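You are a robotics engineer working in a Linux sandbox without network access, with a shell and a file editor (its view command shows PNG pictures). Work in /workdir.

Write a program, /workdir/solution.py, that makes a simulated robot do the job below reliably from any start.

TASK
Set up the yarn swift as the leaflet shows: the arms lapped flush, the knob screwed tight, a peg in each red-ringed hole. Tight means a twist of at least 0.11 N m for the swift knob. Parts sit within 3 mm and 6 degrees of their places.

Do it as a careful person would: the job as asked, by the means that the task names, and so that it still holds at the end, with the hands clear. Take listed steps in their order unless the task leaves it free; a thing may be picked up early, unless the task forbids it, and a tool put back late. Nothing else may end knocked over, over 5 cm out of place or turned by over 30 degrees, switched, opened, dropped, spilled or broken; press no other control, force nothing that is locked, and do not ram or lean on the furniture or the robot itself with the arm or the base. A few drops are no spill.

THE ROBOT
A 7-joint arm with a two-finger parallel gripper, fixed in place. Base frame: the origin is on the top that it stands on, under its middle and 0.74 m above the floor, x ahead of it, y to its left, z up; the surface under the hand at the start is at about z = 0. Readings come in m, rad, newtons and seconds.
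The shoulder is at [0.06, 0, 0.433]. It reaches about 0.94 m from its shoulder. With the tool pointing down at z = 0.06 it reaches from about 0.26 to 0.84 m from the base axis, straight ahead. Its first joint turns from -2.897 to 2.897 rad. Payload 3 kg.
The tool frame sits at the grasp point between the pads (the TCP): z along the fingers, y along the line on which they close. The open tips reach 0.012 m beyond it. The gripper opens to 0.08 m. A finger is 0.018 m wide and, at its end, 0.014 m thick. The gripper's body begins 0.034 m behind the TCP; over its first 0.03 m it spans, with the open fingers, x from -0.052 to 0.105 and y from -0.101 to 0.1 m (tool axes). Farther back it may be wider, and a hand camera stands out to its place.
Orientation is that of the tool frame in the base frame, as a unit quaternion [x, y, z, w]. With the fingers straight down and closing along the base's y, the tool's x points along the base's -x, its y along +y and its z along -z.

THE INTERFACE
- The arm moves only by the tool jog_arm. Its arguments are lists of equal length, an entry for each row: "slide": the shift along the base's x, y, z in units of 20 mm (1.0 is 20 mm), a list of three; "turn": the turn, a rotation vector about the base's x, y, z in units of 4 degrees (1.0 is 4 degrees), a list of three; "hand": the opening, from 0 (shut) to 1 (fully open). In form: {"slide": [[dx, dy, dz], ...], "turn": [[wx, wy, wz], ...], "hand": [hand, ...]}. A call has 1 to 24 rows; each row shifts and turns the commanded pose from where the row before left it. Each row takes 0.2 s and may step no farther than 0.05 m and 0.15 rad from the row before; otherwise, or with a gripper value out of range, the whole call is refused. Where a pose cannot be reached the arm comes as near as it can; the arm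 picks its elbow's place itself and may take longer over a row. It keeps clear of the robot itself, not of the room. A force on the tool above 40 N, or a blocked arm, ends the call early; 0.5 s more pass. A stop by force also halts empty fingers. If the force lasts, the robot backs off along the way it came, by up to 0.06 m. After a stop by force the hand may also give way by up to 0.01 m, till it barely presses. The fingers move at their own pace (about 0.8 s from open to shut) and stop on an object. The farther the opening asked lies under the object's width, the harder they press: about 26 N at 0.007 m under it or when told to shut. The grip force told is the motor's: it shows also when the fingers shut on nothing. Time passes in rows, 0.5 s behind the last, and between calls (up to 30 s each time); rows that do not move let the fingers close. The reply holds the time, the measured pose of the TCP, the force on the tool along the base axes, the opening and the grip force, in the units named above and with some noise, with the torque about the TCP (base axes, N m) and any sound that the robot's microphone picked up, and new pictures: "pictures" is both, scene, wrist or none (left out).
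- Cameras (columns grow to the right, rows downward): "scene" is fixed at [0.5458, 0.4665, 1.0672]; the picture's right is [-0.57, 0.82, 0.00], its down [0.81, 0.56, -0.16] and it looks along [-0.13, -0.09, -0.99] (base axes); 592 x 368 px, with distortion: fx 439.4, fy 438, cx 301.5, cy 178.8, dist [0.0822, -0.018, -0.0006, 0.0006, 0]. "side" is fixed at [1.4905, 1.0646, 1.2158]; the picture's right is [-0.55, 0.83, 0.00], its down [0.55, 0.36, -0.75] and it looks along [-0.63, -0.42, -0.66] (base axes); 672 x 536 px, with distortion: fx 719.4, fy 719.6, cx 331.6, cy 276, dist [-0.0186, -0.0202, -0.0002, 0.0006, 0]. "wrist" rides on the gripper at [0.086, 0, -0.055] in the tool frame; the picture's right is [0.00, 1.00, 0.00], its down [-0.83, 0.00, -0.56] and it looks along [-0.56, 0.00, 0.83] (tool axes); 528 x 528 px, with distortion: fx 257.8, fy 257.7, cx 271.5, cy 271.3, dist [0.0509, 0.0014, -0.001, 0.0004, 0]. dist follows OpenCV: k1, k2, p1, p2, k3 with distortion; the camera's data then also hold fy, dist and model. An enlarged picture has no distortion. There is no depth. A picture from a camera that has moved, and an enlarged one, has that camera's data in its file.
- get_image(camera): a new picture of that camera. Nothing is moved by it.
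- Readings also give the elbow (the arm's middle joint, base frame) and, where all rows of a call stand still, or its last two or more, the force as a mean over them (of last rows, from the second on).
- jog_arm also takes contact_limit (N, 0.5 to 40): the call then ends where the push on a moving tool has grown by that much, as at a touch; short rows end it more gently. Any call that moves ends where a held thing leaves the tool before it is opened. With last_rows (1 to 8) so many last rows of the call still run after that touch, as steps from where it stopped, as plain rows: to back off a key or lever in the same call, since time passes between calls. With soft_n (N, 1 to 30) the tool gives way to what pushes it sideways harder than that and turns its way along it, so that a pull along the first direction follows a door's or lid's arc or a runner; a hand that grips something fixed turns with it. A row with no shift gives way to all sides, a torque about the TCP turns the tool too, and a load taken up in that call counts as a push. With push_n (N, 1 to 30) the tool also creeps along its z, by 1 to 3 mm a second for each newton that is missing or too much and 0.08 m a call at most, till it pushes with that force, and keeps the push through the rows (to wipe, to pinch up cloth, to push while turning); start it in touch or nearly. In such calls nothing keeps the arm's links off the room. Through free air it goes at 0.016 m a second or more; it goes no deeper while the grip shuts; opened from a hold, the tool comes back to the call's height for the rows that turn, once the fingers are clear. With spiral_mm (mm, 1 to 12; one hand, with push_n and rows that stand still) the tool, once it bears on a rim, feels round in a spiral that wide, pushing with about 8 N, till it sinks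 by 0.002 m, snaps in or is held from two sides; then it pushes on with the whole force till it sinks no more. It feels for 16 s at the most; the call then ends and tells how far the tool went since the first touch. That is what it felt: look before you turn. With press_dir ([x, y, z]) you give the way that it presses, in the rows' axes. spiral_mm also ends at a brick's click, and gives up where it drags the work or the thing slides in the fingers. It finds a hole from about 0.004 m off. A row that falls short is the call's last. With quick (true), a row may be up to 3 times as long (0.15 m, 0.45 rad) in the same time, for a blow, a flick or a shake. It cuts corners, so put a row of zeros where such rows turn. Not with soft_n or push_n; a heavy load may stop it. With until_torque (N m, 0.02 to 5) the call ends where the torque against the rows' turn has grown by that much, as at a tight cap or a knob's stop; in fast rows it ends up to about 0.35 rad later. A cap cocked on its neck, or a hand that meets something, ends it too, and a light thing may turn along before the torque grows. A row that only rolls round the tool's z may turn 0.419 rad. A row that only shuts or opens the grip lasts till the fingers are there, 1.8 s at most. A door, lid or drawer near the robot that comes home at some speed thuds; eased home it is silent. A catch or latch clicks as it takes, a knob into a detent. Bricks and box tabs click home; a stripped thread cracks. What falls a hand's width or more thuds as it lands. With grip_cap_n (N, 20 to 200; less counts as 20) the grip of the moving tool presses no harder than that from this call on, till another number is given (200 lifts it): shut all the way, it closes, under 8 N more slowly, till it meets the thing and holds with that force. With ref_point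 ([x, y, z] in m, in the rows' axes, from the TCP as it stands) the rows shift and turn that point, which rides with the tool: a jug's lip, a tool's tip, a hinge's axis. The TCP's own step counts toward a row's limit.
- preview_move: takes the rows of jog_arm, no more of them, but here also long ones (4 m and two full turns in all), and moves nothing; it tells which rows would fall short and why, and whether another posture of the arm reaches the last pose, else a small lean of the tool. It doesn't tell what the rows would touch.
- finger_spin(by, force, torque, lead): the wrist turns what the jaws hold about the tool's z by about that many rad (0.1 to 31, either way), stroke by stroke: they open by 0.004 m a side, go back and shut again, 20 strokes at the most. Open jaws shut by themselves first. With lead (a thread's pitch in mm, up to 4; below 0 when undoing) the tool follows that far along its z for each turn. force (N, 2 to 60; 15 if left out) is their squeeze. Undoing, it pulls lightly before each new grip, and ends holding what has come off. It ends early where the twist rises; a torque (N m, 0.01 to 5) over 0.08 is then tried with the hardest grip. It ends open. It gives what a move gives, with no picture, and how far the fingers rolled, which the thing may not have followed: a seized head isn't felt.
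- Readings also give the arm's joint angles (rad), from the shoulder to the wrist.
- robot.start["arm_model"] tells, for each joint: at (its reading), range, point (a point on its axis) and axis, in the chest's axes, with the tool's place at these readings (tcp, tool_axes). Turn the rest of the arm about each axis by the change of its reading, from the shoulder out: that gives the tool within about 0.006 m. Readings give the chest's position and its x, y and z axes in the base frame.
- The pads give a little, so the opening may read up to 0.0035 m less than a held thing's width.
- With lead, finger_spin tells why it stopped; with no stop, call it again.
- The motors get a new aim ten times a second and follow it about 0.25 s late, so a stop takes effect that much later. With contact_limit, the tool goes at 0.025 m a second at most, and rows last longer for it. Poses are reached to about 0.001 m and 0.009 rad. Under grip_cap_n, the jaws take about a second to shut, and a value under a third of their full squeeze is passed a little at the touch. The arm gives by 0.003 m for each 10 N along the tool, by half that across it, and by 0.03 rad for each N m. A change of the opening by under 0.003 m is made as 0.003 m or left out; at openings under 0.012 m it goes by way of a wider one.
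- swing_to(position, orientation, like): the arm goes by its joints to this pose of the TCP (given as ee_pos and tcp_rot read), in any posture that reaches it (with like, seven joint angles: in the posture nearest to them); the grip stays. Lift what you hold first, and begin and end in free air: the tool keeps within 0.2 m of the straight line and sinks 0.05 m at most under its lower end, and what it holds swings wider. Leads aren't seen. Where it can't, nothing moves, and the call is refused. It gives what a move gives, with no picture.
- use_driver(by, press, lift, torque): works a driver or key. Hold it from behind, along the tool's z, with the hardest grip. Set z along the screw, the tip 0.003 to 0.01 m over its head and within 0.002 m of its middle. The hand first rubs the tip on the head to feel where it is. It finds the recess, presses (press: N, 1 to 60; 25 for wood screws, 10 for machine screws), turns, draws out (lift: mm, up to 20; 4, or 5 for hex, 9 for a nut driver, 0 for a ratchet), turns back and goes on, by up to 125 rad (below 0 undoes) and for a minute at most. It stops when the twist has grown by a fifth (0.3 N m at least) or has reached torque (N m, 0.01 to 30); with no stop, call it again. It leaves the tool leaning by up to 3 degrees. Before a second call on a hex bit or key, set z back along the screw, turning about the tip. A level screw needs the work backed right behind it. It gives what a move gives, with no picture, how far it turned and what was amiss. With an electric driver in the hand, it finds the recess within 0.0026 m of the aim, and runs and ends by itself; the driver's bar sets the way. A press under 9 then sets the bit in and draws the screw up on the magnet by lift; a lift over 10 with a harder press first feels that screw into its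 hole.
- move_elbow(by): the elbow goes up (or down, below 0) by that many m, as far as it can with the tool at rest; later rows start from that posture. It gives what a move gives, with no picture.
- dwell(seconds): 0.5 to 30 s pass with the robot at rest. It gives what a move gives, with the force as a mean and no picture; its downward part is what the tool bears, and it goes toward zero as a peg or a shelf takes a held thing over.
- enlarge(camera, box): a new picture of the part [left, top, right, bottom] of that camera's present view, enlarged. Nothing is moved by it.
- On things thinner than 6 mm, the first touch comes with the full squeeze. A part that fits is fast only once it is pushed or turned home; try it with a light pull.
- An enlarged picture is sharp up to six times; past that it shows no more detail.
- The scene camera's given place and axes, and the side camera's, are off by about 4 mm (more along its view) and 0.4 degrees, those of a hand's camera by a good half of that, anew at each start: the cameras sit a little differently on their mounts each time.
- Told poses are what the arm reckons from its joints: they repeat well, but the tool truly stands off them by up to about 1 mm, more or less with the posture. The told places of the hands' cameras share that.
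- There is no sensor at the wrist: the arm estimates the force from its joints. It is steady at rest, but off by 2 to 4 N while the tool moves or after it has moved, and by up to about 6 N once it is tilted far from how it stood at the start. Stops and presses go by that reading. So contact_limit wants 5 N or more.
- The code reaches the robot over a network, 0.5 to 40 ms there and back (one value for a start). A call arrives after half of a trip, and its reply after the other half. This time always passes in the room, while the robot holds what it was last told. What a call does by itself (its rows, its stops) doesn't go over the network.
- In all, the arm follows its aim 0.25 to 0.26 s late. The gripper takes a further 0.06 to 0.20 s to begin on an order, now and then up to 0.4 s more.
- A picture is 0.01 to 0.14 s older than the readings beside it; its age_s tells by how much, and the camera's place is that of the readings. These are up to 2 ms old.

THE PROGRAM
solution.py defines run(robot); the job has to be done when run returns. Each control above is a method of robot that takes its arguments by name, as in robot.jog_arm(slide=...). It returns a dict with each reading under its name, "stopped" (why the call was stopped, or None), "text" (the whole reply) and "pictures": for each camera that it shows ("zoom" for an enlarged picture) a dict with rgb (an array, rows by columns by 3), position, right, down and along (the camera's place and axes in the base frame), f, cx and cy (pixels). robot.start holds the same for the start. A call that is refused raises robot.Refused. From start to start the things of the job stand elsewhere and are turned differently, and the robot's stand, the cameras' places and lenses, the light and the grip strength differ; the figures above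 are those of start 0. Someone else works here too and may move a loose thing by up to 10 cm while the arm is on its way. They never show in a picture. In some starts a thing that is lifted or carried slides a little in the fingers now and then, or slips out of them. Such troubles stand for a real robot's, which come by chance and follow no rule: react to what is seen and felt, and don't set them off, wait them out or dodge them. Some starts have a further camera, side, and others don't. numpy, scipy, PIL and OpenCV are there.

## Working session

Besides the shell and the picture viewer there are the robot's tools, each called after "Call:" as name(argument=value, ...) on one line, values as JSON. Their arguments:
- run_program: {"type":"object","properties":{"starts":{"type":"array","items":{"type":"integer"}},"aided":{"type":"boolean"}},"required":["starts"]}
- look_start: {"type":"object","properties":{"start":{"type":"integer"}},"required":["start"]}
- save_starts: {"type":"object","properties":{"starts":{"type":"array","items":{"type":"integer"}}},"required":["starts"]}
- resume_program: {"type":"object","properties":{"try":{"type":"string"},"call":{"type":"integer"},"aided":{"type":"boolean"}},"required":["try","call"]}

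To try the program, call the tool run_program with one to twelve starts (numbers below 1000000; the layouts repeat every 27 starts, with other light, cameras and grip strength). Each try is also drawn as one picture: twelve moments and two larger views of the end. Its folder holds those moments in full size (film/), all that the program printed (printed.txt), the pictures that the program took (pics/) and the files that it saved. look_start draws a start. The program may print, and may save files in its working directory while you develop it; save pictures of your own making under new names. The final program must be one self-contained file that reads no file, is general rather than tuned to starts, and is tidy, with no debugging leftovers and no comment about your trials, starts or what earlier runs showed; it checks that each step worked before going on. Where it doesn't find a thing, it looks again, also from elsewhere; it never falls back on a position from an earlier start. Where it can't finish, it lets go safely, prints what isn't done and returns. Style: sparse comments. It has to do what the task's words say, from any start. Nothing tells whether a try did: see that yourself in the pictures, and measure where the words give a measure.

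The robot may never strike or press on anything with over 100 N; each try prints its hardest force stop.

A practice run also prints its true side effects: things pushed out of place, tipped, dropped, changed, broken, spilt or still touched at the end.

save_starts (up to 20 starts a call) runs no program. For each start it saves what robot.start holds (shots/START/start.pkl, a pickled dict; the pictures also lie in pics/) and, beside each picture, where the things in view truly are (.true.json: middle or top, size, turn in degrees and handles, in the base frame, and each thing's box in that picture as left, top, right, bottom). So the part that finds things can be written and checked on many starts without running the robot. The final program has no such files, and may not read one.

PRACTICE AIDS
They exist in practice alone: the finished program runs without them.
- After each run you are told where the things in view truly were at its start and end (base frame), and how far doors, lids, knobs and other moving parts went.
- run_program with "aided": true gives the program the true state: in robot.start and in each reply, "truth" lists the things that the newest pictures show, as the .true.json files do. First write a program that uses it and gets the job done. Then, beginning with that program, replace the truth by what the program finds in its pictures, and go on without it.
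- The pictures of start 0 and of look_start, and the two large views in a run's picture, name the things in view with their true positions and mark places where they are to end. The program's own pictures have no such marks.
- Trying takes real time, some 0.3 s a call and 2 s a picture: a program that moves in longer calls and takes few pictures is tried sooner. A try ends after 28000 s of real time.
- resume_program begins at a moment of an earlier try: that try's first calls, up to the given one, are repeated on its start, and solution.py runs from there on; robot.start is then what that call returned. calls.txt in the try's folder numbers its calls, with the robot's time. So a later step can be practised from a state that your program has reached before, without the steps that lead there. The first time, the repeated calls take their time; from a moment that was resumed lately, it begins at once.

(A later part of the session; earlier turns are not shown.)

Call:
run_program(starts=[4,8,9,21,30,0,2,11,13,16,20,23], aided=true)

```text
start 4: the program ran to its end; ended at 1129 s after 661 calls; force stops 0; side effects: none; picture: runs/035_start4/film.png
truly, at the start (base frame, m): swift foot middle [0.359, 0.358, 0.041], turned -89.0 degrees; thrust ring middle [0.347, 0.195, 0.005], turned -3.0 degrees; swift arm middle [0.63, 0.322, 0.009], turned 63.0 degrees; swift arm middle [0.818, 0.332, 0.009], turned -83.0 degrees; yarn peg middle [0.207, 0.3, 0.057], turned 180.0 degrees; yarn peg middle [0.162, 0.3, 0.057], turned 180.0 degrees; yarn peg middle [0.117, 0.3, 0.057], turned 180.0 degrees; yarn peg middle [0.072, 0.3, 0.057], turned 180.0 degrees; swift knob middle [0.406, 0.501, 0.014], turned -88.0 degrees; lantern cane middle [-0.12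, 0.455, 0.047], turned 180.0 degrees; lantern cane middle [-0.12, 0.417, 0.047], turned 180.0 degrees; lantern cane middle [-0.12, 0.379, 0.047], turned 180.0 degrees; lantern cane middle [-0.12, 0.341, 0.047], turned 180.0 degrees; lantern cane middle [-0.12, 0.303, 0.047], turned 180.0 degrees; lantern cane middle [-0.12, 0.265, 0.047], turned 180.0 degrees
truly, at the end (base frame, m): swift foot middle [0.359, 0.358, 0.041], turned -90.0 degrees; thrust ring middle [0.36, 0.358, 0.045], turned 27.0 degrees; swift arm middle [0.359, 0.357, 0.058], turned 44.0 degrees; swift arm middle [0.36, 0.357, 0.058], turned -46.0 degrees; yarn peg middle [0.207, 0.3, 0.057], turned -180.0 degrees; yarn peg middle [0.162, 0.3, 0.057], turned 180.0 degrees; yarn peg middle [0.117, 0.3, 0.057], turned 180.0 degrees; yarn peg middle [0.072, 0.3, 0.057], turned 180.0 degrees; swift knob middle [0.359, 0.358, 0.082], turned -94.0 degrees; lantern cane middle [-0.12, 0.303, 0.047], turned 180.0 degrees; lantern cane middle [-0.12, 0.265, 0.047], turned 180.0 degrees; lantern cane middle [-0.12, 0.341, 0.047], turned 180.0 degrees
Trouble('the peg 4 could not be grasped')

start 8: the program ran to its end; ended at 1036 s after 649 calls; force stops 0; side effects: none; picture: runs/035_start8/film.png
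truly, at the start (base frame, m): swift foot middle [0.414, -0.325, 0.041], turned 50.0 degrees; thrust ring middle [0.222, -0.241, 0.005], turned 48.0 degrees; swift arm middle [0.331, -0.572, 0.009], turned 17.0 degrees; swift arm middle [0.317, -0.696, 0.009], turned 175.0 degrees; yarn peg middle [0.3, -0.107, 0.057], turned 90.0 degrees; yarn peg middle [0.3, -0.062, 0.057], turned 90.0 degrees; yarn peg middle [0.3, -0.017, 0.057], turned 90.0 degrees; yarn peg middle [0.3, 0.028, 0.057], turned 90.0 degrees; swift knob middle [0.252, 0.082, 0.014], turned -42.0 degrees; lantern cane middle [0.455, 0.22, 0.047], turned 90.0 degrees; lantern cane middle [0.417, 0.22, 0.047], turned 90.0 degrees; lantern cane middle [0.379, 0.22, 0.047], turned 90.0 degrees; lantern cane middle [0.303, 0.22, 0.047], turned 90.0 degrees; lantern cane middle [0.265, 0.22, 0.047], turned 90.0 degrees; lantern ring middle [0.42, 0.35, 0.007], turned 90.0 degrees; knurled nut middle [0.28, 0.31, 0.009], turned 90.0 degrees
truly, at the end (base frame, m): swift foot middle [0.413, -0.326, 0.041], turned 49.0 degrees; thrust ring middle [0.414, -0.326, 0.045], turned 46.0 degrees; swift arm middle [0.413, -0.326, 0.058], turned -7.0 degrees; swift arm middle [0.413, -0.325, 0.058], turned -97.0 degrees; yarn peg middle [0.552, -0.342, 0.1], turned 117.0 degrees; yarn peg middle [0.274, -0.309, 0.1], turned -34.0 degrees; yarn peg middle [0.397, -0.465, 0.1], turned 89.0 degrees; yarn peg middle [0.429, -0.186, 0.1], turned 99.0 degrees; swift knob middle [0.413, -0.326, 0.082], turned -32.0 degrees

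start 9: the program ran to its end; ended at 929 s after 553 calls; force stops 0; side effects: none; picture: runs/035_start9/film.png
truly, at the start (base frame, m): 
truly, at the end (base frame, m): swift foot middle [0.483, -0.074, 0.041], turned 93.0 degrees; thrust ring middle [0.483, -0.074, 0.045], turned 71.0 degrees; swift arm middle [0.483, -0.074, 0.058], turned -167.0 degrees; swift arm middle [0.483, -0.074, 0.058], turned -77.0 degrees; yarn peg middle [0.346, -0.106, 0.1], turned 178.0 degrees; yarn peg middle [0.619, -0.041, 0.1], turned 126.0 degrees; yarn peg middle [0.515, -0.211, 0.1], turned 29.0 degrees; yarn peg middle [0.451, 0.062, 0.1], turned -152.0 degrees; swift knob middle [0.483, -0.074, 0.082], turned 165.0 degrees

start 21: the program ran to its end; ended at 2470 s after 1657 calls; force stops 1, the hardest at 40 N; side effects: none; picture: runs/035_start21/film.png
truly, at the start (base frame, m): swift foot middle [0.469, -0.064, 0.041], turned -78.0 degrees; thrust ring middle [0.385, 0.188, 0.005], turned 23.0 degrees; swift arm middle [0.654, -0.19, 0.009], turned 33.0 degrees; swift arm middle [0.747, -0.37, 0.009], turned -141.0 degrees; yarn peg middle [0.359, 0.065, 0.057], turned 135.0 degrees; yarn peg middle [0.327, 0.097, 0.057], turned 135.0 degrees; yarn peg middle [0.295, 0.129, 0.057], turned 135.0 degrees; yarn peg middle [0.263, 0.161, 0.057], turned 135.0 degrees; swift knob middle [0.273, -0.031, 0.014], turned -99.0 degrees
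truly, at the end (base frame, m): swift foot middle [0.468, -0.064, 0.041], turned -79.0 degrees; thrust ring middle [0.469, -0.064, 0.045], turned -16.0 degrees; swift arm middle [0.468, -0.065, 0.058], turned 8.0 degrees; swift arm middle [0.468, -0.064, 0.058], turned -82.0 degrees; yarn peg middle [0.329, -0.084, 0.1], turned 166.0 degrees; yarn peg middle [0.607, -0.045, 0.1], turned 132.0 degrees; yarn peg middle [0.488, -0.203, 0.1], turned -157.0 degrees; yarn peg middle [0.448, 0.075, 0.1], turned 53.0 degrees; swift knob middle [0.468, -0.064, 0.082], turned -160.0 degrees

start 30: the program ran to its end; ended at 966 s after 618 calls; force stops 0; side effects: none; picture: runs/035_start30/film.png
truly, at the start (base frame, m): swift foot middle [0.484, 0.024, 0.041], turned 153.0 degrees; thrust ring middle [0.696, 0.033, 0.005], turned -50.0 degrees; swift arm middle [0.36, -0.183, 0.009], turned -31.0 degrees; swift arm middle [0.225, -0.25, 0.009], turned 140.0 degrees; yarn peg middle [0.631, 0.136, 0.057], turned 45.0 degrees; yarn peg middle [0.663, 0.168, 0.057], turned 45.0 degrees; yarn peg middle [0.695, 0.2, 0.057], turned 45.0 degrees; yarn peg middle [0.726, 0.232, 0.057], turned 45.0 degrees; swift knob middle [0.689, -0.063, 0.014], turned 159.0 degrees; leaflet middle [0.323, 0.266, 0.133], turned 56.0 degrees; potted geranium middle [0.113, 0.537, 0.11], turned -45.0 degrees
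truly, at the end (base frame, m): swift foot middle [0.484, 0.024, 0.041], turned 151.0 degrees; thrust ring middle [0.484, 0.024, 0.045], turned -51.0 degrees; swift arm middle [0.484, 0.024, 0.058], turned -83.0 degrees; swift arm middle [0.484, 0.024, 0.058], turned -173.0 degrees; yarn peg middle [0.631, 0.135, 0.057], turned 68.0 degrees; yarn peg middle [0.663, 0.168, 0.057], turned 45.0 degrees; yarn peg middle [0.695, 0.2, 0.057], turned 45.0 degrees; yarn peg middle [0.726, 0.232, 0.057], turned 45.0 degrees; swift knob middle [0.484, 0.024, 0.082], turned 154.0 degrees; leaflet middle [0.323, 0.266, 0.133], turned 56.0 degrees; lantern cane middle [0.865, 0.366, 0.047], turned 45.0 degrees; lantern cane middle [0.838, 0.393, 0.047], turned 45.0 degrees; lantern cane middle [0.892, 0.339, 0.047], turned 45.0 degrees
Trouble('the peg 1 could not be grasped')

start 0: the program ran to its end; ended at 1170 s after 699 calls; force stops 0; side effects: none; picture: runs/035_start0/film.png
truly, at the start (base frame, m): swift foot middle [0.271, 0.42, 0.041], turned -177.0 degrees; thrust ring middle [0.298, 0.211, 0.005], turned 130.0 degrees; swift arm middle [0.558, 0.277, 0.009], turned 110.0 degrees; swift arm middle [0.714, 0.339, 0.009], turned -76.0 degrees; yarn peg middle [0.207, 0.3, 0.057], turned -180.0 degrees; yarn peg middle [0.162, 0.3, 0.057], turned -180.0 degrees; yarn peg middle [0.117, 0.3, 0.057], turned -180.0 degrees; yarn peg middle [0.072, 0.3, 0.057], turned -180.0 degrees; swift knob middle [0.075, 0.481, 0.014], turned 54.0 degrees; lantern cane middle [-0.12, 0.417, 0.047], turned -180.0 degrees; lantern cane middle [-0.12, 0.379, 0.047], turned -180.0 degrees; lantern cane middle [-0.12, 0.455, 0.047], turned -180.0 degrees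; lantern cane middle [-0.12, 0.341, 0.047], turned -180.0 degrees; lantern cane middle [-0.12, 0.303, 0.047], turned -180.0 degrees; lantern cane middle [-0.12, 0.265, 0.047], turned -180.0 degrees
truly, at the end (base frame, m): swift foot middle [0.271, 0.42, 0.041], turned -177.0 degrees; thrust ring middle [0.271, 0.419, 0.045], turned 166.0 degrees; swift arm middle [0.272, 0.42, 0.058], turned 15.0 degrees; swift arm middle [0.272, 0.419, 0.058], turned -75.0 degrees; yarn peg middle [0.136, 0.384, 0.1], turned -179.0 degrees; yarn peg middle [0.407, 0.455, 0.1], turned -135.0 degrees; yarn peg middle [0.307, 0.284, 0.1], turned -150.0 degrees; yarn peg middle [0.237, 0.555, 0.1], turned 18.0 degrees; swift knob middle [0.271, 0.42, 0.082], turned 19.0 degrees

start 2: the program ran to its end; ended at 1118 s after 718 calls; force stops 0; side effects: none; picture: runs/035_start2/film.png
truly, at the start (base frame, m): swift foot middle [0.645, 0.045, 0.041], turned 77.0 degrees; thrust ring middle [0.469, -0.149, 0.005], turned 157.0 degrees; swift arm middle [0.691, -0.206, 0.009], turned 28.0 degrees; swift arm middle [0.778, -0.385, 0.009], turned -114.0 degrees; yarn peg middle [0.43, 0.065, 0.057], turned 135.0 degrees; yarn peg middle [0.398, 0.097, 0.057], turned 135.0 degrees; yarn peg middle [0.366, 0.129, 0.057], turned 135.0 degrees; yarn peg middle [0.334, 0.161, 0.057], turned 135.0 degrees; swift knob middle [0.492, -0.037, 0.014], turned -125.0 degrees; lantern cane middle [0.227, 0.326, 0.047], turned 135.0 degrees; lantern cane middle [0.254, 0.353, 0.047], turned 135.0 degrees; lantern cane middle [0.2, 0.299, 0.047], turned 135.0 degrees; lantern cane middle [0.281, 0.38, 0.047], turned 135.0 degrees; lantern cane middle [0.173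, 0.272, 0.047], turned 135.0 degrees
truly, at the end (base frame, m): swift foot middle [0.645, 0.045, 0.041], turned 76.0 degrees; thrust ring middle [0.646, 0.045, 0.045], turned -174.0 degrees; swift arm middle [0.644, 0.045, 0.058], turned 60.0 degrees; swift arm middle [0.644, 0.045, 0.058], turned -30.0 degrees; yarn peg middle [0.43, 0.065, 0.057], turned 137.0 degrees; yarn peg middle [0.398, 0.097, 0.057], turned 135.0 degrees; yarn peg middle [0.366, 0.129, 0.057], turned 135.0 degrees; yarn peg middle [0.334, 0.161, 0.057], turned 135.0 degrees; swift knob middle [0.645, 0.045, 0.082], turned -126.0 degrees; lantern cane middle [0.2, 0.299, 0.047], turned 135.0 degrees; lantern cane middle [0.173, 0.272, 0.047], turned 135.0 degrees; lantern cane middle [0.227, 0.326, 0.047], turned 135.0 degrees
Trouble('the peg 1 could not be grasped')

start 11: the program ran to its end; ended at 993 s after 638 calls; force stops 0; side effects: none; picture: runs/035_start11/film.png
truly, at the start (base frame, m): swift foot middle [0.364, -0.175, 0.041], turned 112.0 degrees; thrust ring middle [0.67, 0.014, 0.005], turned 3.0 degrees; swift arm middle [0.144, -0.276, 0.009], turned -38.0 degrees; swift arm middle [0.255, -0.273, 0.009], turned 133.0 degrees; yarn peg middle [0.631, 0.136, 0.057], turned 45.0 degrees; yarn peg middle [0.663, 0.168, 0.057], turned 45.0 degrees; yarn peg middle [0.695, 0.2, 0.057], turned 45.0 degrees; yarn peg middle [0.726, 0.232, 0.057], turned 45.0 degrees; swift knob middle [0.816, 0.115, 0.014], turned 17.0 degrees
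truly, at the end (base frame, m): swift foot middle [0.363, -0.174, 0.041], turned 110.0 degrees; thrust ring middle [0.363, -0.174, 0.045], turned 2.0 degrees; swift arm middle [0.362, -0.175, 0.058], turned -47.0 degrees; swift arm middle [0.363, -0.175, 0.058], turned -137.0 degrees; yarn peg middle [0.631, 0.137, 0.057], turned 45.0 degrees; yarn peg middle [0.663, 0.168, 0.057], turned 45.0 degrees; yarn peg middle [0.695, 0.2, 0.057], turned 45.0 degrees; yarn peg middle [0.726, 0.232, 0.057], turned 45.0 degrees; swift knob middle [0.363, -0.174, 0.082], turned 10.0 degrees; leaflet middle [0.333, 0.276, 0.133], turned 54.0 degrees; lantern cane middle [0.865, 0.366, 0.047], turned 45.0 degrees; lantern cane middle [0.838, 0.393, 0.047], turned 45.0 degrees; lantern cane middle [0.892, 0.339, 0.047], turned 45.0 degrees
Trouble('the peg 1 could not be grasped')

start 13: the program ran to its end; ended at 1128 s after 704 calls; force stops 0; side effects: none; picture: runs/035_start13/film.png
truly, at the start (base frame, m): swift foot middle [0.439, -0.394, 0.041], turned 131.0 degrees; thrust ring middle [0.282, -0.1, 0.005], turned -110.0 degrees; swift arm middle [0.38, -0.657, 0.009], turned -16.0 degrees; swift arm middle [0.273, -0.797, 0.009], turned -176.0 degrees; yarn peg middle [0.35, -0.257, 0.057], turned 90.0 degrees; yarn peg middle [0.35, -0.212, 0.057], turned 90.0 degrees; yarn peg middle [0.35, -0.167, 0.057], turned 90.0 degrees; yarn peg middle [0.35, -0.122, 0.057], turned 90.0 degrees; swift knob middle [0.469, -0.091, 0.014], turned -160.0 degrees; leaflet middle [0.054, -0.455, 0.133], turned 90.0 degrees
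truly, at the end (base frame, m): swift foot middle [0.439, -0.393, 0.041], turned 124.0 degrees; thrust ring middle [0.439, -0.394, 0.045], turned -106.0 degrees; swift arm middle [0.439, -0.393, 0.058], turned -109.0 degrees; swift arm middle [0.439, -0.393, 0.058], turned 160.0 degrees; yarn peg middle [0.403, -0.256, 0.02], turned 84.0 degrees; yarn peg middle [0.35, -0.212, 0.057], turned 90.0 degrees; yarn peg middle [0.35, -0.167, 0.057], turned 90.0 degrees; yarn peg middle [0.35, -0.123, 0.057], turned 89.0 degrees; swift knob middle [0.439, -0.393, 0.082], turned -170.0 degrees; lantern cane middle [0.353, 0.07, 0.047], turned 90.0 degrees; lantern cane middle [0.315, 0.07, 0.047], turned 90.0 degrees; lantern cane middle [0.391, 0.07, 0.047], turned 90.0 degrees; lantern cane middle [0.429, 0.07, 0.047], turned 90.0 degrees; lantern cane middle [0.467, 0.07, 0.047], turned 90.0 degrees; lantern cane middle [0.505, 0.07, 0.047], turned 90.0 degrees
Trouble('the peg 2 could not be grasped')

start 16: the program ran to its end; ended at 1071 s after 684 calls; force stops 0; side effects: none; picture: runs/035_start16/film.png
truly, at the start (base frame, m): swift foot middle [0.538, -0.082, 0.041], turned -157.0 degrees; thrust ring middle [0.51, 0.091, 0.005], turned 142.0 degrees; swift arm middle [0.739, -0.226, 0.009], turned -152.0 degrees; swift arm middle [0.774, -0.386, 0.009], turned -129.0 degrees; yarn peg middle [0.43, 0.065, 0.057], turned 135.0 degrees; yarn peg middle [0.398, 0.097, 0.057], turned 135.0 degrees; yarn peg middle [0.366, 0.129, 0.057], turned 135.0 degrees; yarn peg middle [0.334, 0.161, 0.057], turned 135.0 degrees; swift knob middle [0.371, -0.014, 0.014], turned 42.0 degrees; leaflet middle [0.378, -0.318, 0.133], turned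 140.0 degrees
truly, at the end (base frame, m): swift foot middle [0.538, -0.083, 0.041], turned -158.0 degrees; thrust ring middle [0.538, -0.083, 0.045], turned 121.0 degrees; swift arm middle [0.537, -0.083, 0.058], turned -173.0 degrees; swift arm middle [0.538, -0.083, 0.058], turned -83.0 degrees; yarn peg middle [0.429, 0.065, 0.057], turned 135.0 degrees; yarn peg middle [0.398, 0.097, 0.057], turned 135.0 degrees; yarn peg middle [0.366, 0.129, 0.057], turned 135.0 degrees; yarn peg middle [0.334, 0.161, 0.057], turned 135.0 degrees; swift knob middle [0.538, -0.083, 0.082], turned 51.0 degrees; lantern cane middle [0.2, 0.299, 0.047], turned 135.0 degrees; lantern cane middle [0.173, 0.272, 0.047], turned 135.0 degrees; lantern cane middle [0.227, 0.326, 0.047], turned 135.0 degrees
Trouble('the peg 1 could not be grasped')

start 20: the program ran to its end; ended at 287 s after 200 calls; force stops 0; side effects: none; picture: runs/035_start20/film.png
truly, at the start (base frame, m): swift foot middle [0.488, 0.227, 0.041], turned -176.0 degrees; thrust ring middle [0.497, 0.414, 0.005], turned -175.0 degrees; swift arm middle [0.298, 0.307, 0.009], turned 80.0 degrees; swift arm middle [0.316, -0.024, 0.009], turned -158.0 degrees; yarn peg middle [0.35, 0.543, 0.057], turned 90.0 degrees; yarn peg middle [0.35, 0.588, 0.057], turned 90.0 degrees; yarn peg middle [0.35, 0.633, 0.057], turned 90.0 degrees; yarn peg middle [0.35, 0.678, 0.057], turned 90.0 degrees; swift knob middle [0.473, 0.69, 0.014], turned -160.0 degrees
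truly, at the end (base frame, m): swift foot middle [0.488, 0.227, 0.041], turned -176.0 degrees; thrust ring middle [0.488, 0.227, 0.045], turned -175.0 degrees; swift arm middle [0.488, 0.226, 0.058], turned 157.0 degrees; swift arm middle [0.488, 0.226, 0.058], turned -113.0 degrees; yarn peg middle [0.35, 0.543, 0.057], turned 90.0 degrees; yarn peg middle [0.35, 0.588, 0.057], turned 90.0 degrees; yarn peg middle [0.35, 0.633, 0.057], turned 90.0 degrees; yarn peg middle [0.35, 0.678, 0.057], turned 90.0 degrees; swift knob middle [0.475, 0.777, 0.014], turned -160.0 degrees; lantern cane middle [0.429, 0.87, 0.047], turned 90.0 degrees; lantern cane middle [0.467, 0.87, 0.047], turned 90.0 degrees; lantern cane middle [0.391, 0.87, 0.047], turned 90.0 degrees; lantern cane middle [0.505, 0.87, 0.047], turned 90.0 degrees; lantern cane middle [0.353, 0.87, 0.047], turned 90.0 degrees; lantern cane middle [0.315, 0.87, 0.047], turned 90.0 degrees; knurled nut middle [0.33, 0.96, 0.009], turned 90.0 degrees
Trouble('there is no room to get at the knob')

start 23: the program ran to its end; ended at 1238 s after 796 calls; force stops 0; side effects: none; picture: runs/035_start23/film.png
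truly, at the start (base frame, m): swift foot middle [0.234, 0.457, 0.041], turned 90.0 degrees; thrust ring middle [0.382, 0.328, 0.005], turned -92.0 degrees; swift arm middle [0.3, 0.184, 0.009], turned -162.0 degrees; swift arm middle [0.334, -0.02, 0.009], turned 174.0 degrees; yarn peg middle [0.3, 0.593, 0.057], turned 90.0 degrees; yarn peg middle [0.3, 0.638, 0.057], turned 90.0 degrees; yarn peg middle [0.3, 0.683, 0.057], turned 90.0 degrees; yarn peg middle [0.3, 0.728, 0.057], turned 90.0 degrees; swift knob middle [0.488, 0.718, 0.014], turned -78.0 degrees
truly, at the end (base frame, m): swift foot middle [0.234, 0.456, 0.041], turned 89.0 degrees; thrust ring middle [0.234, 0.456, 0.045], turned -103.0 degrees; swift arm middle [0.234, 0.456, 0.058], turned -143.0 degrees; swift arm middle [0.234, 0.456, 0.058], turned -53.0 degrees; yarn peg middle [0.346, 0.54, 0.1], turned 24.0 degrees; yarn peg middle [0.149, 0.568, 0.1], turned -38.0 degrees; yarn peg middle [0.319, 0.344, 0.1], turned 79.0 degrees; yarn peg middle [0.122, 0.372, 0.1], turned 53.0 degrees; swift knob middle [0.234, 0.456, 0.082], turned -111.0 degrees; leaflet middle [-0.033, 0.434, 0.133], turned 91.0 degrees
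```

```bash
cd /workdir/dev; python3 st.py 035; for s in 4 30 2; do echo == $s; grep -n -A45 forced ../runs/035_start$s/log.txt | cut -c1-220 | head -60; done
```

```text
035_start0 |ring#46 MOVED(thrust ring)#53 no-locate#55 find(ring)#56 |lower arm#110 |upper arm#148 |knob#191 |peg 4#224 DROP#239[0.209, 0.3, 0.171] find(peg 4)#244 |peg 4#281 |peg 3#313 DROP#327[0.165, 0.308, 0.169] find(peg 3)#332 no-identify#361 |peg 3#402 |peg 2#436 DROP#452[0.117, 0.302, 0.132] find(peg 2)#457 |peg 1#495 DROP#509[0.073, 0.325, 0.169] find(peg 1)#514 |peg 2#556 inspect(peg 2)#556 spin_cross()#562 put_down()#577 find(peg 2)#586 |peg 2#617 wipe_off(peg 2)#647 |peg 1#655 SLID#680[49.3 0.3 52.3;-43.] wipe_off(peg 1)#686 calls 698 t 1169.5 cpu 133
035_start11 |ring#51 |lower arm#91 |upper arm#133 |knob#171 |peg 1#207 DROP#224[0.632, 0.137, 0.17] find(peg 1)#229 |peg 1#269 no-locate#277 find(peg 1)#278 no-locate#312 find(peg 1)#313 no-locate#346 find(peg 1)#347 no-locate#383 find(peg 1)#384 no-locate#416 find(peg 1)#417 no-locate#455 find(peg 1)#456 no-locate#492 find(peg 1)#493 no-locate#526 find(peg 1)#527 no-locate#561 find(peg 1)#562 no-locate#599 find(peg 1)#600 Trouble: the peg 1 could not be grasped Not done: the peg 1 could not be grasped. Not fitted: peg 1, peg 2, peg 3, peg 4. calls 638 t 992.9 cpu 108
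035_start13 |ring#40 |lower arm#82 |upper arm#118 inspect(upper arm)#118 spin_cross()#128 drag(upper arm)#128 inspect(upper arm)#140 |knob#185 |peg 1#218 DROP#235[0.35, -0.257, 0.169] find(peg 1)#240 |peg 2#276 DROP#290[0.349, -0.213, 0.169] find(peg 2)#295 |peg 2#332 no-locate#338 find(peg 2)#339 no-locate#374 find(peg 2)#375 no-locate#411 find(peg 2)#412 no-locate#450 find(peg 2)#451 no-locate#487 find(peg 2)#488 no-locate#523 find(peg 2)#524 no-locate#559 find(peg 2)#560 no-locate#596 find(peg 2)#597 no-locate#632 find(peg 2)#633 no-locate#669 find(peg 2)#670 Trouble: the peg 2 could not be grasped Not done: the peg 2 could not be grasped. Not fitted: peg 1, peg 2, peg 3, peg 4. calls 704 t 1128.2 cpu 139
035_start16 |ring#47 |lower arm#87 |upper arm#129 inspect(upper arm)#129 spin_cross()#138 drag(upper arm)#138 inspect(upper arm)#149 |knob#199 |peg 1#230 DROP#244[0.429, 0.066, 0.13] find(peg 1)#249 |peg 1#284 no-locate#291 find(peg 1)#292 no-locate#329 find(peg 1)#330 no-locate#369 find(peg 1)#370 no-locate#408 find(peg 1)#409 no-locate#447 find(peg 1)#448 no-locate#489 find(peg 1)#490 no-locate#528 find(peg 1)#529 no-locate#568 find(peg 1)#569 no-locate#607 find(peg 1)#608 no-locate#645 find(peg 1)#646 Trouble: the peg 1 could not be grasped Not done: the peg 1 could not be grasped. Not fitted: peg 1, peg 2, peg 3, peg 4. calls 684 t 1070.8 cpu 126
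035_start2 find(rack)#10 |ring#75 |lower arm#117 |upper arm#156 inspect(upper arm)#156 spin_cross()#165 drag(upper arm)#165 inspect(upper arm)#174 |knob#220 |peg 1#252 DROP#268[0.429, 0.066, 0.17] find(peg 1)#273 |peg 1#315 no-locate#321 find(peg 1)#322 no-locate#360 find(peg 1)#361 no-locate#399 find(peg 1)#400 no-locate#440 find(peg 1)#441 no-locate#479 find(peg 1)#480 no-locate#518 find(peg 1)#519 no-locate#558 find(peg 1)#559 no-locate#598 find(peg 1)#599 no-locate#637 find(peg 1)#638 no-locate#677 find(peg 1)#678 Trouble: the peg 1 could not be grasped Not done: the peg 1 could not be grasped. Not fitted: peg 1, peg 2, peg 3, peg 4. calls 718 t 1118.0 cpu 131
035_start20 |ring#48 |lower arm#86 |upper arm#123 |knob#165 MOVED(swift knob)#174 no-locate#176 find(knob)#177 inspect(knob)#191 spin_cross()#194 drag(knob)#194 Trouble: there is no room to get at the knob Not done: there is no room to get at the knob. Not fitted: knob, peg 1, peg 2, peg 3, peg 4. calls 200 t 286.8 cpu 57
035_start21 find(rack)#8 |ring#49 |lower arm#89 SLID#120[32.7 -0.4 14.7;0.2] |upper arm#131 |knob#175 |peg 1#211 DROP#226[0.359, 0.065, 0.17] find(peg 1)#231 |peg 1#268 no-locate#274 find(peg 1)#275 no-locate#311 find(peg 1)#312 no-locate#350 find(peg 1)#351 |peg 2#411 DROP#431[0.358, 0.108, 0.169] find(peg 2)#436 |peg 2#474 |peg 3#505 DROP#520[0.326, 0.145, 0.168] find(peg 3)#525 |peg 3#561 SLID#587[-1.5 -0.1 78.4;-0.] wipe_off(peg 3)#593 |peg 4#601 DROP#617[0.269, 0.164, 0.133] find(peg 4)#622 no-identify#653 no-identify#687 no-identify#718 no-identify#748 no-identify#789 no-identify#819 spin_cross()#819 |peg 4#880 inspect(peg 4)#880 spin_cross()#887 no-locate#893 find(peg 4)#894 no-identify#925 no-identify#957 no-identify#988 no-identify#1029 no-identify#1059 spin_cross()#1059 no-identify#1117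 no-identify#1148 no-identify#1209 no-identify#1242 no-identify#1284 no-identify#1315 inspect(peg 4)#1355 spin_cross()#1358 drag(peg 4)#1358 inspect(peg 4)#1370 no-locate#1375 find(peg 4)#1375 no-identify#1408 no-identify#1448 inspect(peg 4)#1480 spin_cross()#1483 inspect(peg 4)#1491 spin_cross()#1494 pu
035_start23 |ring#43 |lower arm#83 SLID#110[21.8 -0. 29.9;30.] |upper arm#123 |knob#167 |peg 4#205 DROP#221[0.298, 0.727, 0.21] find(peg 4)#226 |peg 1#263 DROP#277[0.3, 0.592, 0.17] find(peg 1)#282 |peg 4#321 |peg 3#357 DROP#373[0.299, 0.682, 0.144] find(peg 3)#378 |peg 1#418 |peg 2#450 DROP#466[0.299, 0.637, 0.21] find(peg 2)#471 no-identify#504 |peg 3#549 no-locate#556 find(peg 3)#557 |peg 2#617 inspect(peg 2)#617 spin_cross()#624 put_down()#640 find(peg 2)#649 |peg 2#679 DROP#695[0.4433, 0.4402, 0.106] find(peg 2)#698 |peg 2#736 wipe_off(peg 2)#784 calls 796 t 1237.9 cpu 128
035_start30 |ring#43 |lower arm#84 |upper arm#122 SLID#149[25.1 0.1 27.7;23.5] |knob#164 |peg 1#196 DROP#213[0.63, 0.136, 0.17] find(peg 1)#218 |peg 1#255 no-locate#261 find(peg 1)#262 no-locate#296 find(peg 1)#297 no-locate#329 find(peg 1)#330 no-locate#367 find(peg 1)#368 no-locate#403 find(peg 1)#404 no-locate#441 find(peg 1)#442 no-locate#476 find(peg 1)#477 no-locate#509 find(peg 1)#510 no-locate#547 find(peg 1)#548 no-locate#581 find(peg 1)#582 Trouble: the peg 1 could not be grasped Not done: the peg 1 could not be grasped. Not fitted: peg 1, peg 2, peg 3, peg 4. calls 618 t 965.8 cpu 115
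035_start4 |ring#43 |lower arm#84 |upper arm#127 inspect(upper arm)#127 spin_cross()#137 drag(upper arm)#137 inspect(upper arm)#148 |knob#194 SLID#215[-1.5 -0.1 19.9;6.] |peg 4#229 DROP#244[0.208, 0.299, 0.144] find(peg 4)#249 |peg 4#289 no-locate#295 find(peg 4)#296 no-locate#330 find(peg 4)#331 no-locate#367 find(peg 4)#368 no-locate#402 find(peg 4)#403 no-locate#439 find(peg 4)#440 no-locate#476 find(peg 4)#477 no-locate#515 find(peg 4)#516 no-locate#552 find(peg 4)#553 no-locate#587 find(peg 4)#588 no-locate#626 find(peg 4)#627 Trouble: the peg 4 could not be grasped Not done: the peg 4 could not be grasped. Not fitted: peg 1, peg 2, peg 3, peg 4. calls 661 t 1129.0 cpu 136
035_start8 |ring#50 DROP#65[0.2229, -0.2411, 0.0746] find(ring)#68 |ring#90 |lower arm#130 |upper arm#169 |knob#213 |peg 1#262 DROP#277[0.33, -0.122, 0.168] find(peg 1)#282 |peg 1#319 |peg 2#352 DROP#367[0.341, -0.074, 0.158] find(peg 2)#372 |peg 2#410 |peg 4#445 DROP#466[0.433, -0.186, 0.155] SLID#471![-12.6 -0. 68.8;11.3] SLID#484![-12.6 -0. 68.8;11.3] SLID#496![-12.6 -0. 68.8;11.3] SLID#506![-12.6 -0. 68.8;11.3] SLID#519![-12.6 -0. 68.8;11.3] SLID#531[-9.6 -0.2 84.4;4.5] SLID#535[-19.6 0.1 95.4;12.3] wipe_off(peg 4)#545 |peg 3#553 DROP#567[0.359, -0.02, 0.169] find(peg 3)#572 |peg 3#610 calls 649 t 1036.2 cpu 129
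035_start9 find(rack)#7 |ring#46 |lower arm#85 |upper arm#126 |knob#168 |peg 1#205 DROP#223[0.349, -0.111, 0.155] SLID#228![-12.9 -0. 69.1;11.3] MOVED(swift foot)#238 SLID#241[-16.7 0.2 84.6;12.1] MOVED(swift foot)#244 SLID#248[-19. 0.1 96.8;10.9] wipe_off(peg 1)#261 |peg 2#269 DROP#285[0.341, 0.074, 0.161] find(peg 2)#290 |peg 2#328 |peg 3#366 DROP#390[0.519, -0.211, 0.154] SLID#395[-15.5 -0.4 72.9;14.1] SLID#407![-15.5 -0.4 72.9;14.1] SLID#419![-15.5 -0.4 72.9;14.1] SLID#431[-12.5 -0.7 83.5;6.1] SLID#435[-20.7 -0.1 90.7;12.3] SLID#439[-25.2 0. 97.1;15.1] wipe_off(peg 3)#445 |peg 4#453 DROP#469[0.238, 0.133, 0.168] find(peg 4)#474 |peg 4#516 SLID#538[-31.4 0.1 62.7;27.4] calls 553 t 929.0 cpu 127
== 4
84:   #244 t0 forced [0.208, 0.299, 0.144] left the tool
85-Trying again: a part slipped out of the fingers
86-> track_down['peg 4'] #249 t521.1
87- > find['peg 4'] #249 t521.1
88-  identify['peg 4'] #281 -> True [207.3 299.5   8.8] y109.4 t[0.1 0.2] up [0.0015 0.0039 1.    ] truth [0.207, 0.3, 0.057] y-180.0 t0 q0.87
89-> find_swift[] #281 t566.3
90- measure_foot[] #288 -> True [359.6 357.2   0. ] y1.5 t[0. 0.] truth [0.359, 0.358, 0.041] y-90.0 t0 q[0.97]
91- measure_cross['lower arm'] #289 -> True [359.2 357.2  48.6] y44.3 t[ 0.8 -0.6] truth [0.359, 0.357, 0.058] y44.0 t0 q[0.06, 0.06, 0.07, 0.08, 0.1, 0.13, 0.1, 0.18, 1.0, 0.15, 0.11, 0.1, 0.09, 0.09, 0.08, 0.07, 0.06]
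92-> mount['peg 1', 'peg 2', 'peg 3', 'peg 4'] #289 t574.1
93- > pick['peg 4'] #289 t574.1
94-  plan peg 4 9.6 [0.2074 0.2997 0.0781 3.1416 0.    ] cpu 4.2
95-  locate['peg 4'] #295 -> False [207.3 299.5   8.8] y109.4 t[0.1 0.2] truth [0.207, 0.3, 0.057] y-180.0 t0 q[0.0] pose [ 0.2078  0.2996  0.1689  3.1436 -0.006 ] q3 0.108
96-  > find['peg 4'] #296 t590.0
97-   identify['peg 4'] #324 -> True [207.2 299.5   8.4] y-112.7 t[0.1 0.2] up [0.0015 0.0036 1.    ] truth [0.207, 0.3, 0.057] y-180.0 t0 q0.86
98-  plan peg 4 9.7 [0.2073 0.2997 0.0777 3.1416 0.    ] cpu 3.8
99-  locate['peg 4'] #330 -> False [207.2 299.5   8.4] y-112.7 t[0.1 0.2] truth [0.207, 0.3, 0.057] y-180.0 t0 q[0.0] pose [0.2065 0.2995 0.1676 3.1436 0.004 ] q3 0.0
100-  > find['peg 4'] #331 t642.6
101-   identify['peg 4'] #361 -> True [207.4 299.4   8.8] y-121.2 t[0.1 0.3] up [0.0021 0.0044 1.    ] truth [0.207, 0.3, 0.057] y-180.0 t0 q0.87
102-  plan peg 4 9.6 [0.2076 0.2997 0.0781 3.1416 0.    ] cpu 3.5
103-  locate['peg 4'] #367 -> False [207.4 299.4   8.8] y-121.2 t[0.1 0.3] truth [0.207, 0.3, 0.057] y-180.0 t0 q[0.0] pose [ 0.2075  0.2997  0.1683  3.1436 -0.002 ] q3 0.002
104-  > find['peg 4'] #368 t696.9
105-   identify['peg 4'] #396 -> True [207.4 299.4   8.9] y-108.2 t[0.1 0.3] up [0.001 0.006 1.   ] truth [0.207, 0.3, 0.057] y-180.0 t0 q0.83
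106-  plan peg 4 9.5 [0.2074 0.2997 0.0782 3.1416 0.    ] cpu 3.8
107-  locate['peg 4'] #402 -> False [207.4 299.4   8.9] y-108.2 t[0.1 0.3] truth [0.207, 0.3, 0.057] y-180.0 t0 q[0.0] pose [ 0.2073  0.2992  0.1691  3.1416 -0.002 ] q3 0.002
108-  > find['peg 4'] #403 t749.5
109-   identify['peg 4'] #433 -> True [207.1 299.4   8.8] y-116.2 t[0.2 0.2] up [0.0027 0.004  1.    ] truth [0.207, 0.3, 0.057] y-180.0 t0 q0.84
110-  plan peg 4 9.6 [0.2073 0.2996 0.0781 3.1416 0.    ] cpu 3.5
111-  locate['peg 4'] #439 -> False [207.1 299.4   8.8] y-116.2 t[0.2 0.2] truth [0.207, 0.3, 0.057] y-180.0 t0 q[0.0] pose [ 0.2076  0.2988  0.1679  3.1436 -0.002 ] q3 0.002
112-  > find['peg 4'] #440 t804.0
113-   identify['peg 4'] #470 -> True [207.5 299.4   8.8] y86.9 t[0.1 0.3] up [0.0016 0.0044 1.    ] truth [0.207, 0.3, 0.057] y-180.0 t0 q0.85
114-  plan peg 4 9.5 [0.2076 0.2997 0.0781 3.1416 0.    ] cpu 4.2
115-  locate['peg 4'] #476 -> False [207.5 299.4   8.8] y86.9 t[0.1 0.3] truth [0.207, 0.3, 0.057] y-180.0 t0 q[0.0] pose [0.2073 0.2993 0.1681 3.1396 0.002 ] q3 -0.002
116-  > find['peg 4'] #477 t859.7
117-   identify['peg 4'] #508 -> True [207.2 299.7   8.9] y-122.1 t[0.1 0.1] up [0.0023 0.0016 1.    ] truth [0.207, 0.3, 0.057] y-180.0 t0 q0.86
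118-  plan peg 4 9.6 [0.2074 0.2998 0.0782 3.1416 0.    ] cpu 4.2
119-  locate['peg 4'] #515 -> False [207.2 299.7   8.9] y-122.1 t[0.1 0.1] truth [0.207, 0.3, 0.057] y-180.0 t0 q[0.0] pose [0.2079 0.2996 0.1681 3.1356 0.002 ] q3 0.016
120-  > find['peg 4'] #516 t917.8
121-   identify['peg 4'] #546 -> True [207.4 300.3   8.8] y-116.5 t[ 0.2 -0.2] up [ 0.0032 -0.003   1.    ] truth [0.207, 0.3, 0.057] y-180.0 t0 q0.82
122-  plan peg 4 9.5 [0.2076 0.3001 0.0781 3.1416 0.    ] cpu 3.6
123-  locate['peg 4'] #552 -> False [207.4 300.3   8.8] y-116.5 t[ 0.2 -0.2] truth [0.207, 0.3, 0.057] y-180.0 t0 q[0.0] pose [0.2078 0.3001 0.1676 3.1396 0.004 ] q3 -0.003
124-  > find['peg 4'] #553 t972.6
125-   identify['peg 4'] #581 -> True [207.4 299.3   8.9] y-117.1 t[-0.   0.2] up [-0.0007  0.0033  1.    ] truth [0.207, 0.3, 0.057] y-180.0 t0 q0.81
126-  plan peg 4 9.6 [0.2074 0.2995 0.0782 3.1416 0.    ] cpu 3.7
127-  locate['peg 4'] #587 -> False [207.4 299.3   8.9] y-117.1 t[-0.   0.2] truth [0.207, 0.3, 0.057] y-180.0 t0 q[0.0] pose [ 0.2076  0.2997  0.1683  3.1436 -0.006 ] q3 0.024
128-  > find['peg 4'] #588 t1025.1
129-   identify['peg 4'] #619 -> True [207.2 299.2   8.7] y86.0 t[0.  0.2] up [0.0002 0.0043 1.    ] truth [0.207, 0.3, 0.057] y-180.0 t0 q0.84
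== 30
75:   #213 t0 forced [0.63, 0.136, 0.17] left the tool
76-Trying again: a part slipped out of the fingers
77-> track_down['peg 1'] #218 t460.3
78- > find['peg 1'] #218 t460.3
79-  identify['peg 1'] #247 -> True [630.4 136.2   8.4] y94.3 t[ 0.  -0.4] up [ 0.0002 -0.007   1.    ] truth [0.631, 0.135, 0.057] y68.0 t0 q0.84
80-> find_swift[] #247 t494.7
81- measure_foot[] #254 -> True [483.3  23.9   0. ] y-3.0 t[0. 0.] truth [0.484, 0.024, 0.041] y151.0 t0 q[0.94]
82- measure_cross['lower arm'] #255 -> True [483.8  24.1  48.3] y96.6 t[ 0.5 -0.1] truth [0.484, 0.024, 0.058] y-83.0 t0 q[0.08, 0.07, 0.06, 0.05, 0.07, 0.11, 0.12, 0.91, 0.91, 0.14, 0.08, 0.09, 0.07, 0.06, 0.09, 0.08, 0
83-> mount['peg 1', 'peg 2', 'peg 3', 'peg 4'] #255 t502.3
84- > pick['peg 1'] #255 t502.3
85-  plan peg 1 6.1 [0.6304 0.1358 0.0777 0.8727 0.    ] cpu 2.5
86-  locate['peg 1'] #261 -> False [630.4 136.2   8.4] y94.3 t[ 0.  -0.4] truth [0.631, 0.135, 0.057] y68.0 t0 q[0.0] pose [ 0.6303  0.1361  0.1684  0.8736 -0.0054] q3 0.017
87-  > find['peg 1'] #262 t515.9
88-   identify['peg 1'] #293 -> True [629.5 135.8   9. ] y161.6 t[ 0.4 -0. ] up [ 0.007  -0.0005  1.    ] truth [0.631, 0.135, 0.057] y68.0 t0 q0.82
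89-  plan peg 1 6.0 [0.63   0.1357 0.0783 0.6981 0.    ] cpu 3.1
90-  locate['peg 1'] #296 -> False [629.5 135.8   9. ] y161.6 t[ 0.4 -0. ] truth [0.631, 0.135, 0.057] y68.0 t0 q[0.0] pose [0.6302 0.1355 0.169  0.6979 0.0014] q3 0.028
91-  > find['peg 1'] #297 t561.0
92-   identify['peg 1'] #326 -> True [630.4 136.4   8.6] y107.3 t[ 0.1 -0.4] up [ 0.0012 -0.0065  1.    ] truth [0.631, 0.135, 0.057] y68.0 t0 q0.85
93-  plan peg 1 6.1 [0.6305 0.1359 0.0779 0.8727 0.    ] cpu 2.9
94-  locate['peg 1'] #329 -> False [630.4 136.4   8.6] y107.3 t[ 0.1 -0.4] truth [0.631, 0.135, 0.057] y68.0 t0 q[0.0] pose [0.6306 0.1351 0.1672 0.8736 0.0035] q3 -0.01
95-  > find['peg 1'] #330 t604.1
96-   identify['peg 1'] #361 -> True [630.  135.9   8.8] y105.3 t[0.2 0. ] up [0.0034 0.0002 1.    ] truth [0.631, 0.135, 0.057] y68.0 t0 q0.79
97-  plan peg 1 6.2 [0.6303 0.1359 0.0781 0.8727 0.    ] cpu 3.0
98-  locate['peg 1'] #367 -> False [630.  135.9   8.8] y105.3 t[0.2 0. ] truth [0.631, 0.135, 0.057] y68.0 t0 q[0.0] pose [ 0.6302  0.1357  0.1682  0.8754 -0.0044] q3 0.005
99-  > find['peg 1'] #368 t651.7
100-   identify['peg 1'] #397 -> True [629.9 136.    8.6] y141.9 t[ 0.2 -0.1] up [ 0.0027 -0.0026  1.    ] truth [0.631, 0.135, 0.057] y68.0 t0 q0.86
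101-  plan peg 1 6.1 [0.6301 0.1358 0.0779 0.8727 0.    ] cpu 2.8
102-  locate['peg 1'] #403 -> False [629.9 136.    8.6] y141.9 t[ 0.2 -0.1] truth [0.631, 0.135, 0.057] y68.0 t0 q[0.0] pose [0.6306 0.1363 0.1681 0.8754 0.0008] q3 0.005
103-  > find['peg 1'] #404 t696.6
104-   identify['peg 1'] #435 -> True [629.9 135.8   9.2] y117.3 t[0.2 0. ] up [0.004  0.0007 1.    ] truth [0.631, 0.135, 0.057] y68.0 t0 q0.77
105-  plan peg 1 6.1 [0.6302 0.1358 0.0785 0.8727 0.    ] cpu 2.5
106-  locate['peg 1'] #441 -> False [629.9 135.8   9.2] y117.3 t[0.2 0. ] truth [0.631, 0.135, 0.057] y68.0 t0 q[0.0] pose [0.6307 0.1357 0.1679 0.8736 0.0008] q3 0.01
107-  > find['peg 1'] #442 t743.9
108-   identify['peg 1'] #472 -> True [629.9 135.5   8.8] y48.6 t[0.1 0.1] up [0.0025 0.002  1.    ] truth [0.631, 0.135, 0.057] y68.0 t0 q0.83
109-  plan peg 1 5.9 [0.63   0.1357 0.0781 0.6981 0.    ] cpu 2.4
110-  locate['peg 1'] #476 -> False [629.9 135.5   8.8] y48.6 t[0.1 0.1] truth [0.631, 0.135, 0.057] y68.0 t0 q[0.0] pose [0.6298 0.1363 0.1679 0.6941 0.0031] q3 0.028
111-  > find['peg 1'] #477 t788.4
112-   identify['peg 1'] #506 -> True [630.4 136.1   8.7] y115.4 t[ 0.  -0.2] up [ 0.0005 -0.0029  1.    ] truth [0.631, 0.135, 0.057] y68.0 t0 q0.83
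113-  plan peg 1 6.1 [0.6304 0.1359 0.078  0.8727 0.    ] cpu 2.5
114-  locate['peg 1'] #509 -> False [630.4 136.1   8.7] y115.4 t[ 0.  -0.2] truth [0.631, 0.135, 0.057] y68.0 t0 q[0.0] pose [ 0.6302  0.1361  0.1684  0.871  -0.0007] q3 -0.019
115-  > find['peg 1'] #510 t830.9
116-   identify['peg 1'] #541 -> True [630.1 136.1   8.6] y117.4 t[ 0.2 -0.3] up [ 0.0037 -0.0052  1.    ] truth [0.631, 0.135, 0.057] y68.0 t0 q0.84
117-  plan peg 1 6.2 [0.6303 0.1357 0.0779 0.8727 0.    ] cpu 2.5
118-  locate['peg 1'] #547 -> False [630.1 136.1   8.6] y117.4 t[ 0.2 -0.3] truth [0.631, 0.135, 0.057] y68.0 t0 q[0.0] pose [ 0.6309  0.1368  0.1682  0.8736 -0.0036] q3 0.01
119-  > find['peg 1'] #548 t877.7
120-   identify['peg 1'] #578 -> True [630.3 135.6   9.5] y34.9 t[-0.3  0. ] up [-0.0048  0.0003  1.    ] truth [0.631, 0.135, 0.057] y68.0 t0 q0.75
== 2
81:   #268 t0 forced [0.429, 0.066, 0.17] left the tool
82-Trying again: a part slipped out of the fingers
83-> track_down['peg 1'] #273 t558.6
84- > find['peg 1'] #273 t558.6
85-  identify['peg 1'] #307 -> True [428.7  63.9   9. ] y-102.3 t[0.5 0.2] up [0.0095 0.0041 0.9999] truth [0.43, 0.065, 0.057] y137.0 t0 q0.79
86-> find_swift[] #307 t598.7
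87- measure_foot[] #314 -> True [645.   44.9   0. ] y0.6 t[0. 0.] truth [0.645, 0.045, 0.041] y76.0 t0 q[0.95]
88- measure_cross['lower arm'] #315 -> True [644.8  44.4  48.4] y60.3 t[-1.9  1. ] truth [0.644, 0.045, 0.058] y60.0 t0 q[0.05, 0.06, 0.05, 0.06, 0.06, 0.11, 0.1, 0.98, 0.98, 0.98, 0.16, 0.09, 0.09, 0.06, 0.07, 0.05, 0.0
89-> mount['peg 1', 'peg 2', 'peg 3', 'peg 4'] #315 t606.7
90- > pick['peg 1'] #315 t606.7
91-  plan peg 1 6.3 [0.4293 0.0641 0.0783 2.2689 0.    ] cpu 3.4
92-  locate['peg 1'] #321 -> False [428.7  63.9   9. ] y-102.3 t[0.5 0.2] truth [0.43, 0.065, 0.057] y137.0 t0 q[0.0] pose [0.4286 0.0645 0.1683 2.2706 0.0008] q3 -0.003
93-  > find['peg 1'] #322 t622.5
94-   identify['peg 1'] #354 -> True [428.6  63.8   9. ] y77.5 t[0.5 0.3] up [0.0083 0.0057 0.9999] truth [0.43, 0.065, 0.057] y137.0 t0 q0.84
95-  plan peg 1 6.3 [0.4291 0.0641 0.0783 2.2689 0.    ] cpu 2.8
96-  locate['peg 1'] #360 -> False [428.6  63.8   9. ] y77.5 t[0.5 0.3] truth [0.43, 0.065, 0.057] y137.0 t0 q[0.0] pose [0.4296 0.0642 0.1681 2.268  0.0008] q3 0.051
97-  > find['peg 1'] #361 t671.7
98-   identify['peg 1'] #393 -> True [428.9  63.7   9.4] y-93.5 t[0.5 0.3] up [0.0094 0.0048 0.9999] truth [0.43, 0.065, 0.057] y137.0 t0 q0.81
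99-  plan peg 1 6.3 [0.4295 0.064  0.0787 2.2689 0.    ] cpu 2.8
100-  locate['peg 1'] #399 -> False [428.9  63.7   9.4] y-93.5 t[0.5 0.3] truth [0.43, 0.065, 0.057] y137.0 t0 q[0.0] pose [ 0.4292  0.0633  0.1685  2.268  -0.0018] q3 0.03
101-  > find['peg 1'] #400 t720.5
102-   identify['peg 1'] #434 -> True [429.2  63.9   9.4] y-57.5 t[0.4 0.2] up [0.0062 0.004  1.    ] truth [0.43, 0.065, 0.057] y137.0 t0 q0.8
103-  plan peg 1 6.2 [0.4296 0.0642 0.0787 2.2689 0.    ] cpu 2.7
104-  locate['peg 1'] #440 -> False [429.2  63.9   9.4] y-57.5 t[0.4 0.2] truth [0.43, 0.065, 0.057] y137.0 t0 q[0.0] pose [ 0.4291  0.0641  0.1686  2.2662 -0.0027] q3 0.056
105-  > find['peg 1'] #441 t771.6
106-   identify['peg 1'] #473 -> True [428.8  63.8   9.3] y-39.4 t[0.5 0.3] up [0.0086 0.0048 1.    ] truth [0.43, 0.065, 0.057] y137.0 t0 q0.8
107-  plan peg 1 6.2 [0.4294 0.0641 0.0786 2.2689 0.    ] cpu 3.0
108-  locate['peg 1'] #479 -> False [428.8  63.8   9.3] y-39.4 t[0.5 0.3] truth [0.43, 0.065, 0.057] y137.0 t0 q[0.0] pose [ 0.4291  0.0638  0.1694  2.2662 -0.0018] q3 0.068
109-  > find['peg 1'] #480 t820.8
110-   identify['peg 1'] #512 -> True [429.1  63.7   9.1] y73.4 t[0.4 0.3] up [0.0066 0.0054 1.    ] truth [0.43, 0.065, 0.057] y137.0 t0 q0.78
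111-  plan peg 1 6.2 [0.4295 0.064  0.0784 2.2689 0.    ] cpu 2.8
112-  locate['peg 1'] #518 -> False [429.1  63.7   9.1] y73.4 t[0.4 0.3] truth [0.43, 0.065, 0.057] y137.0 t0 q[0.0] pose [0.4288 0.0641 0.1683 2.268  0.    ] q3 0.044
113-  > find['peg 1'] #519 t869.6
114-   identify['peg 1'] #552 -> True [429.   64.    9.1] y64.1 t[0.5 0.3] up [0.0079 0.0048 1.    ] truth [0.43, 0.065, 0.057] y137.0 t0 q0.81
115-  plan peg 1 6.3 [0.4295 0.0643 0.0784 2.2689 0.    ] cpu 3.6
116-  locate['peg 1'] #558 -> False [429.   64.    9.1] y64.1 t[0.5 0.3] truth [0.43, 0.065, 0.057] y137.0 t0 q[0.0] pose [ 0.4297  0.0639  0.1682  2.268  -0.0027] q3 0.044
117-  > find['peg 1'] #559 t920.8
118-   identify['peg 1'] #592 -> True [429.   63.9   9.4] y-52.2 t[0.4 0.3] up [0.0069 0.0044 1.    ] truth [0.43, 0.065, 0.057] y137.0 t0 q0.82
119-  plan peg 1 6.2 [0.4294 0.0642 0.0787 2.2689 0.    ] cpu 3.5
120-  locate['peg 1'] #598 -> False [429.   63.9   9.4] y-52.2 t[0.4 0.3] truth [0.43, 0.065, 0.057] y137.0 t0 q[0.0] pose [ 0.4293  0.0643  0.1682  2.2662 -0.0053] q3 0.042
121-  > find['peg 1'] #599 t972.1
122-   identify['peg 1'] #631 -> True [428.8  63.8   9.1] y54.2 t[0.6 0.3] up [0.0097 0.0045 0.9999] truth [0.43, 0.065, 0.057] y137.0 t0 q0.81
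123-  plan peg 1 6.2 [0.4295 0.0641 0.0784 2.2689 0.    ] cpu 2.8
124-  locate['peg 1'] #637 -> False [428.8  63.8   9.1] y54.2 t[0.6 0.3] truth [0.43, 0.065, 0.057] y137.0 t0 q[0.0] pose [0.4291 0.0634 0.1685 2.268  0.0001] q3 0.028
125-  > find['peg 1'] #638 t1021.1
126-   identify['peg 1'] #671 -> True [428.8  63.9   9.3] y69.7 t[0.5 0.3] up [0.0087 0.005  0.9999] truth [0.43, 0.065, 0.057] y137.0 t0 q0.81
```

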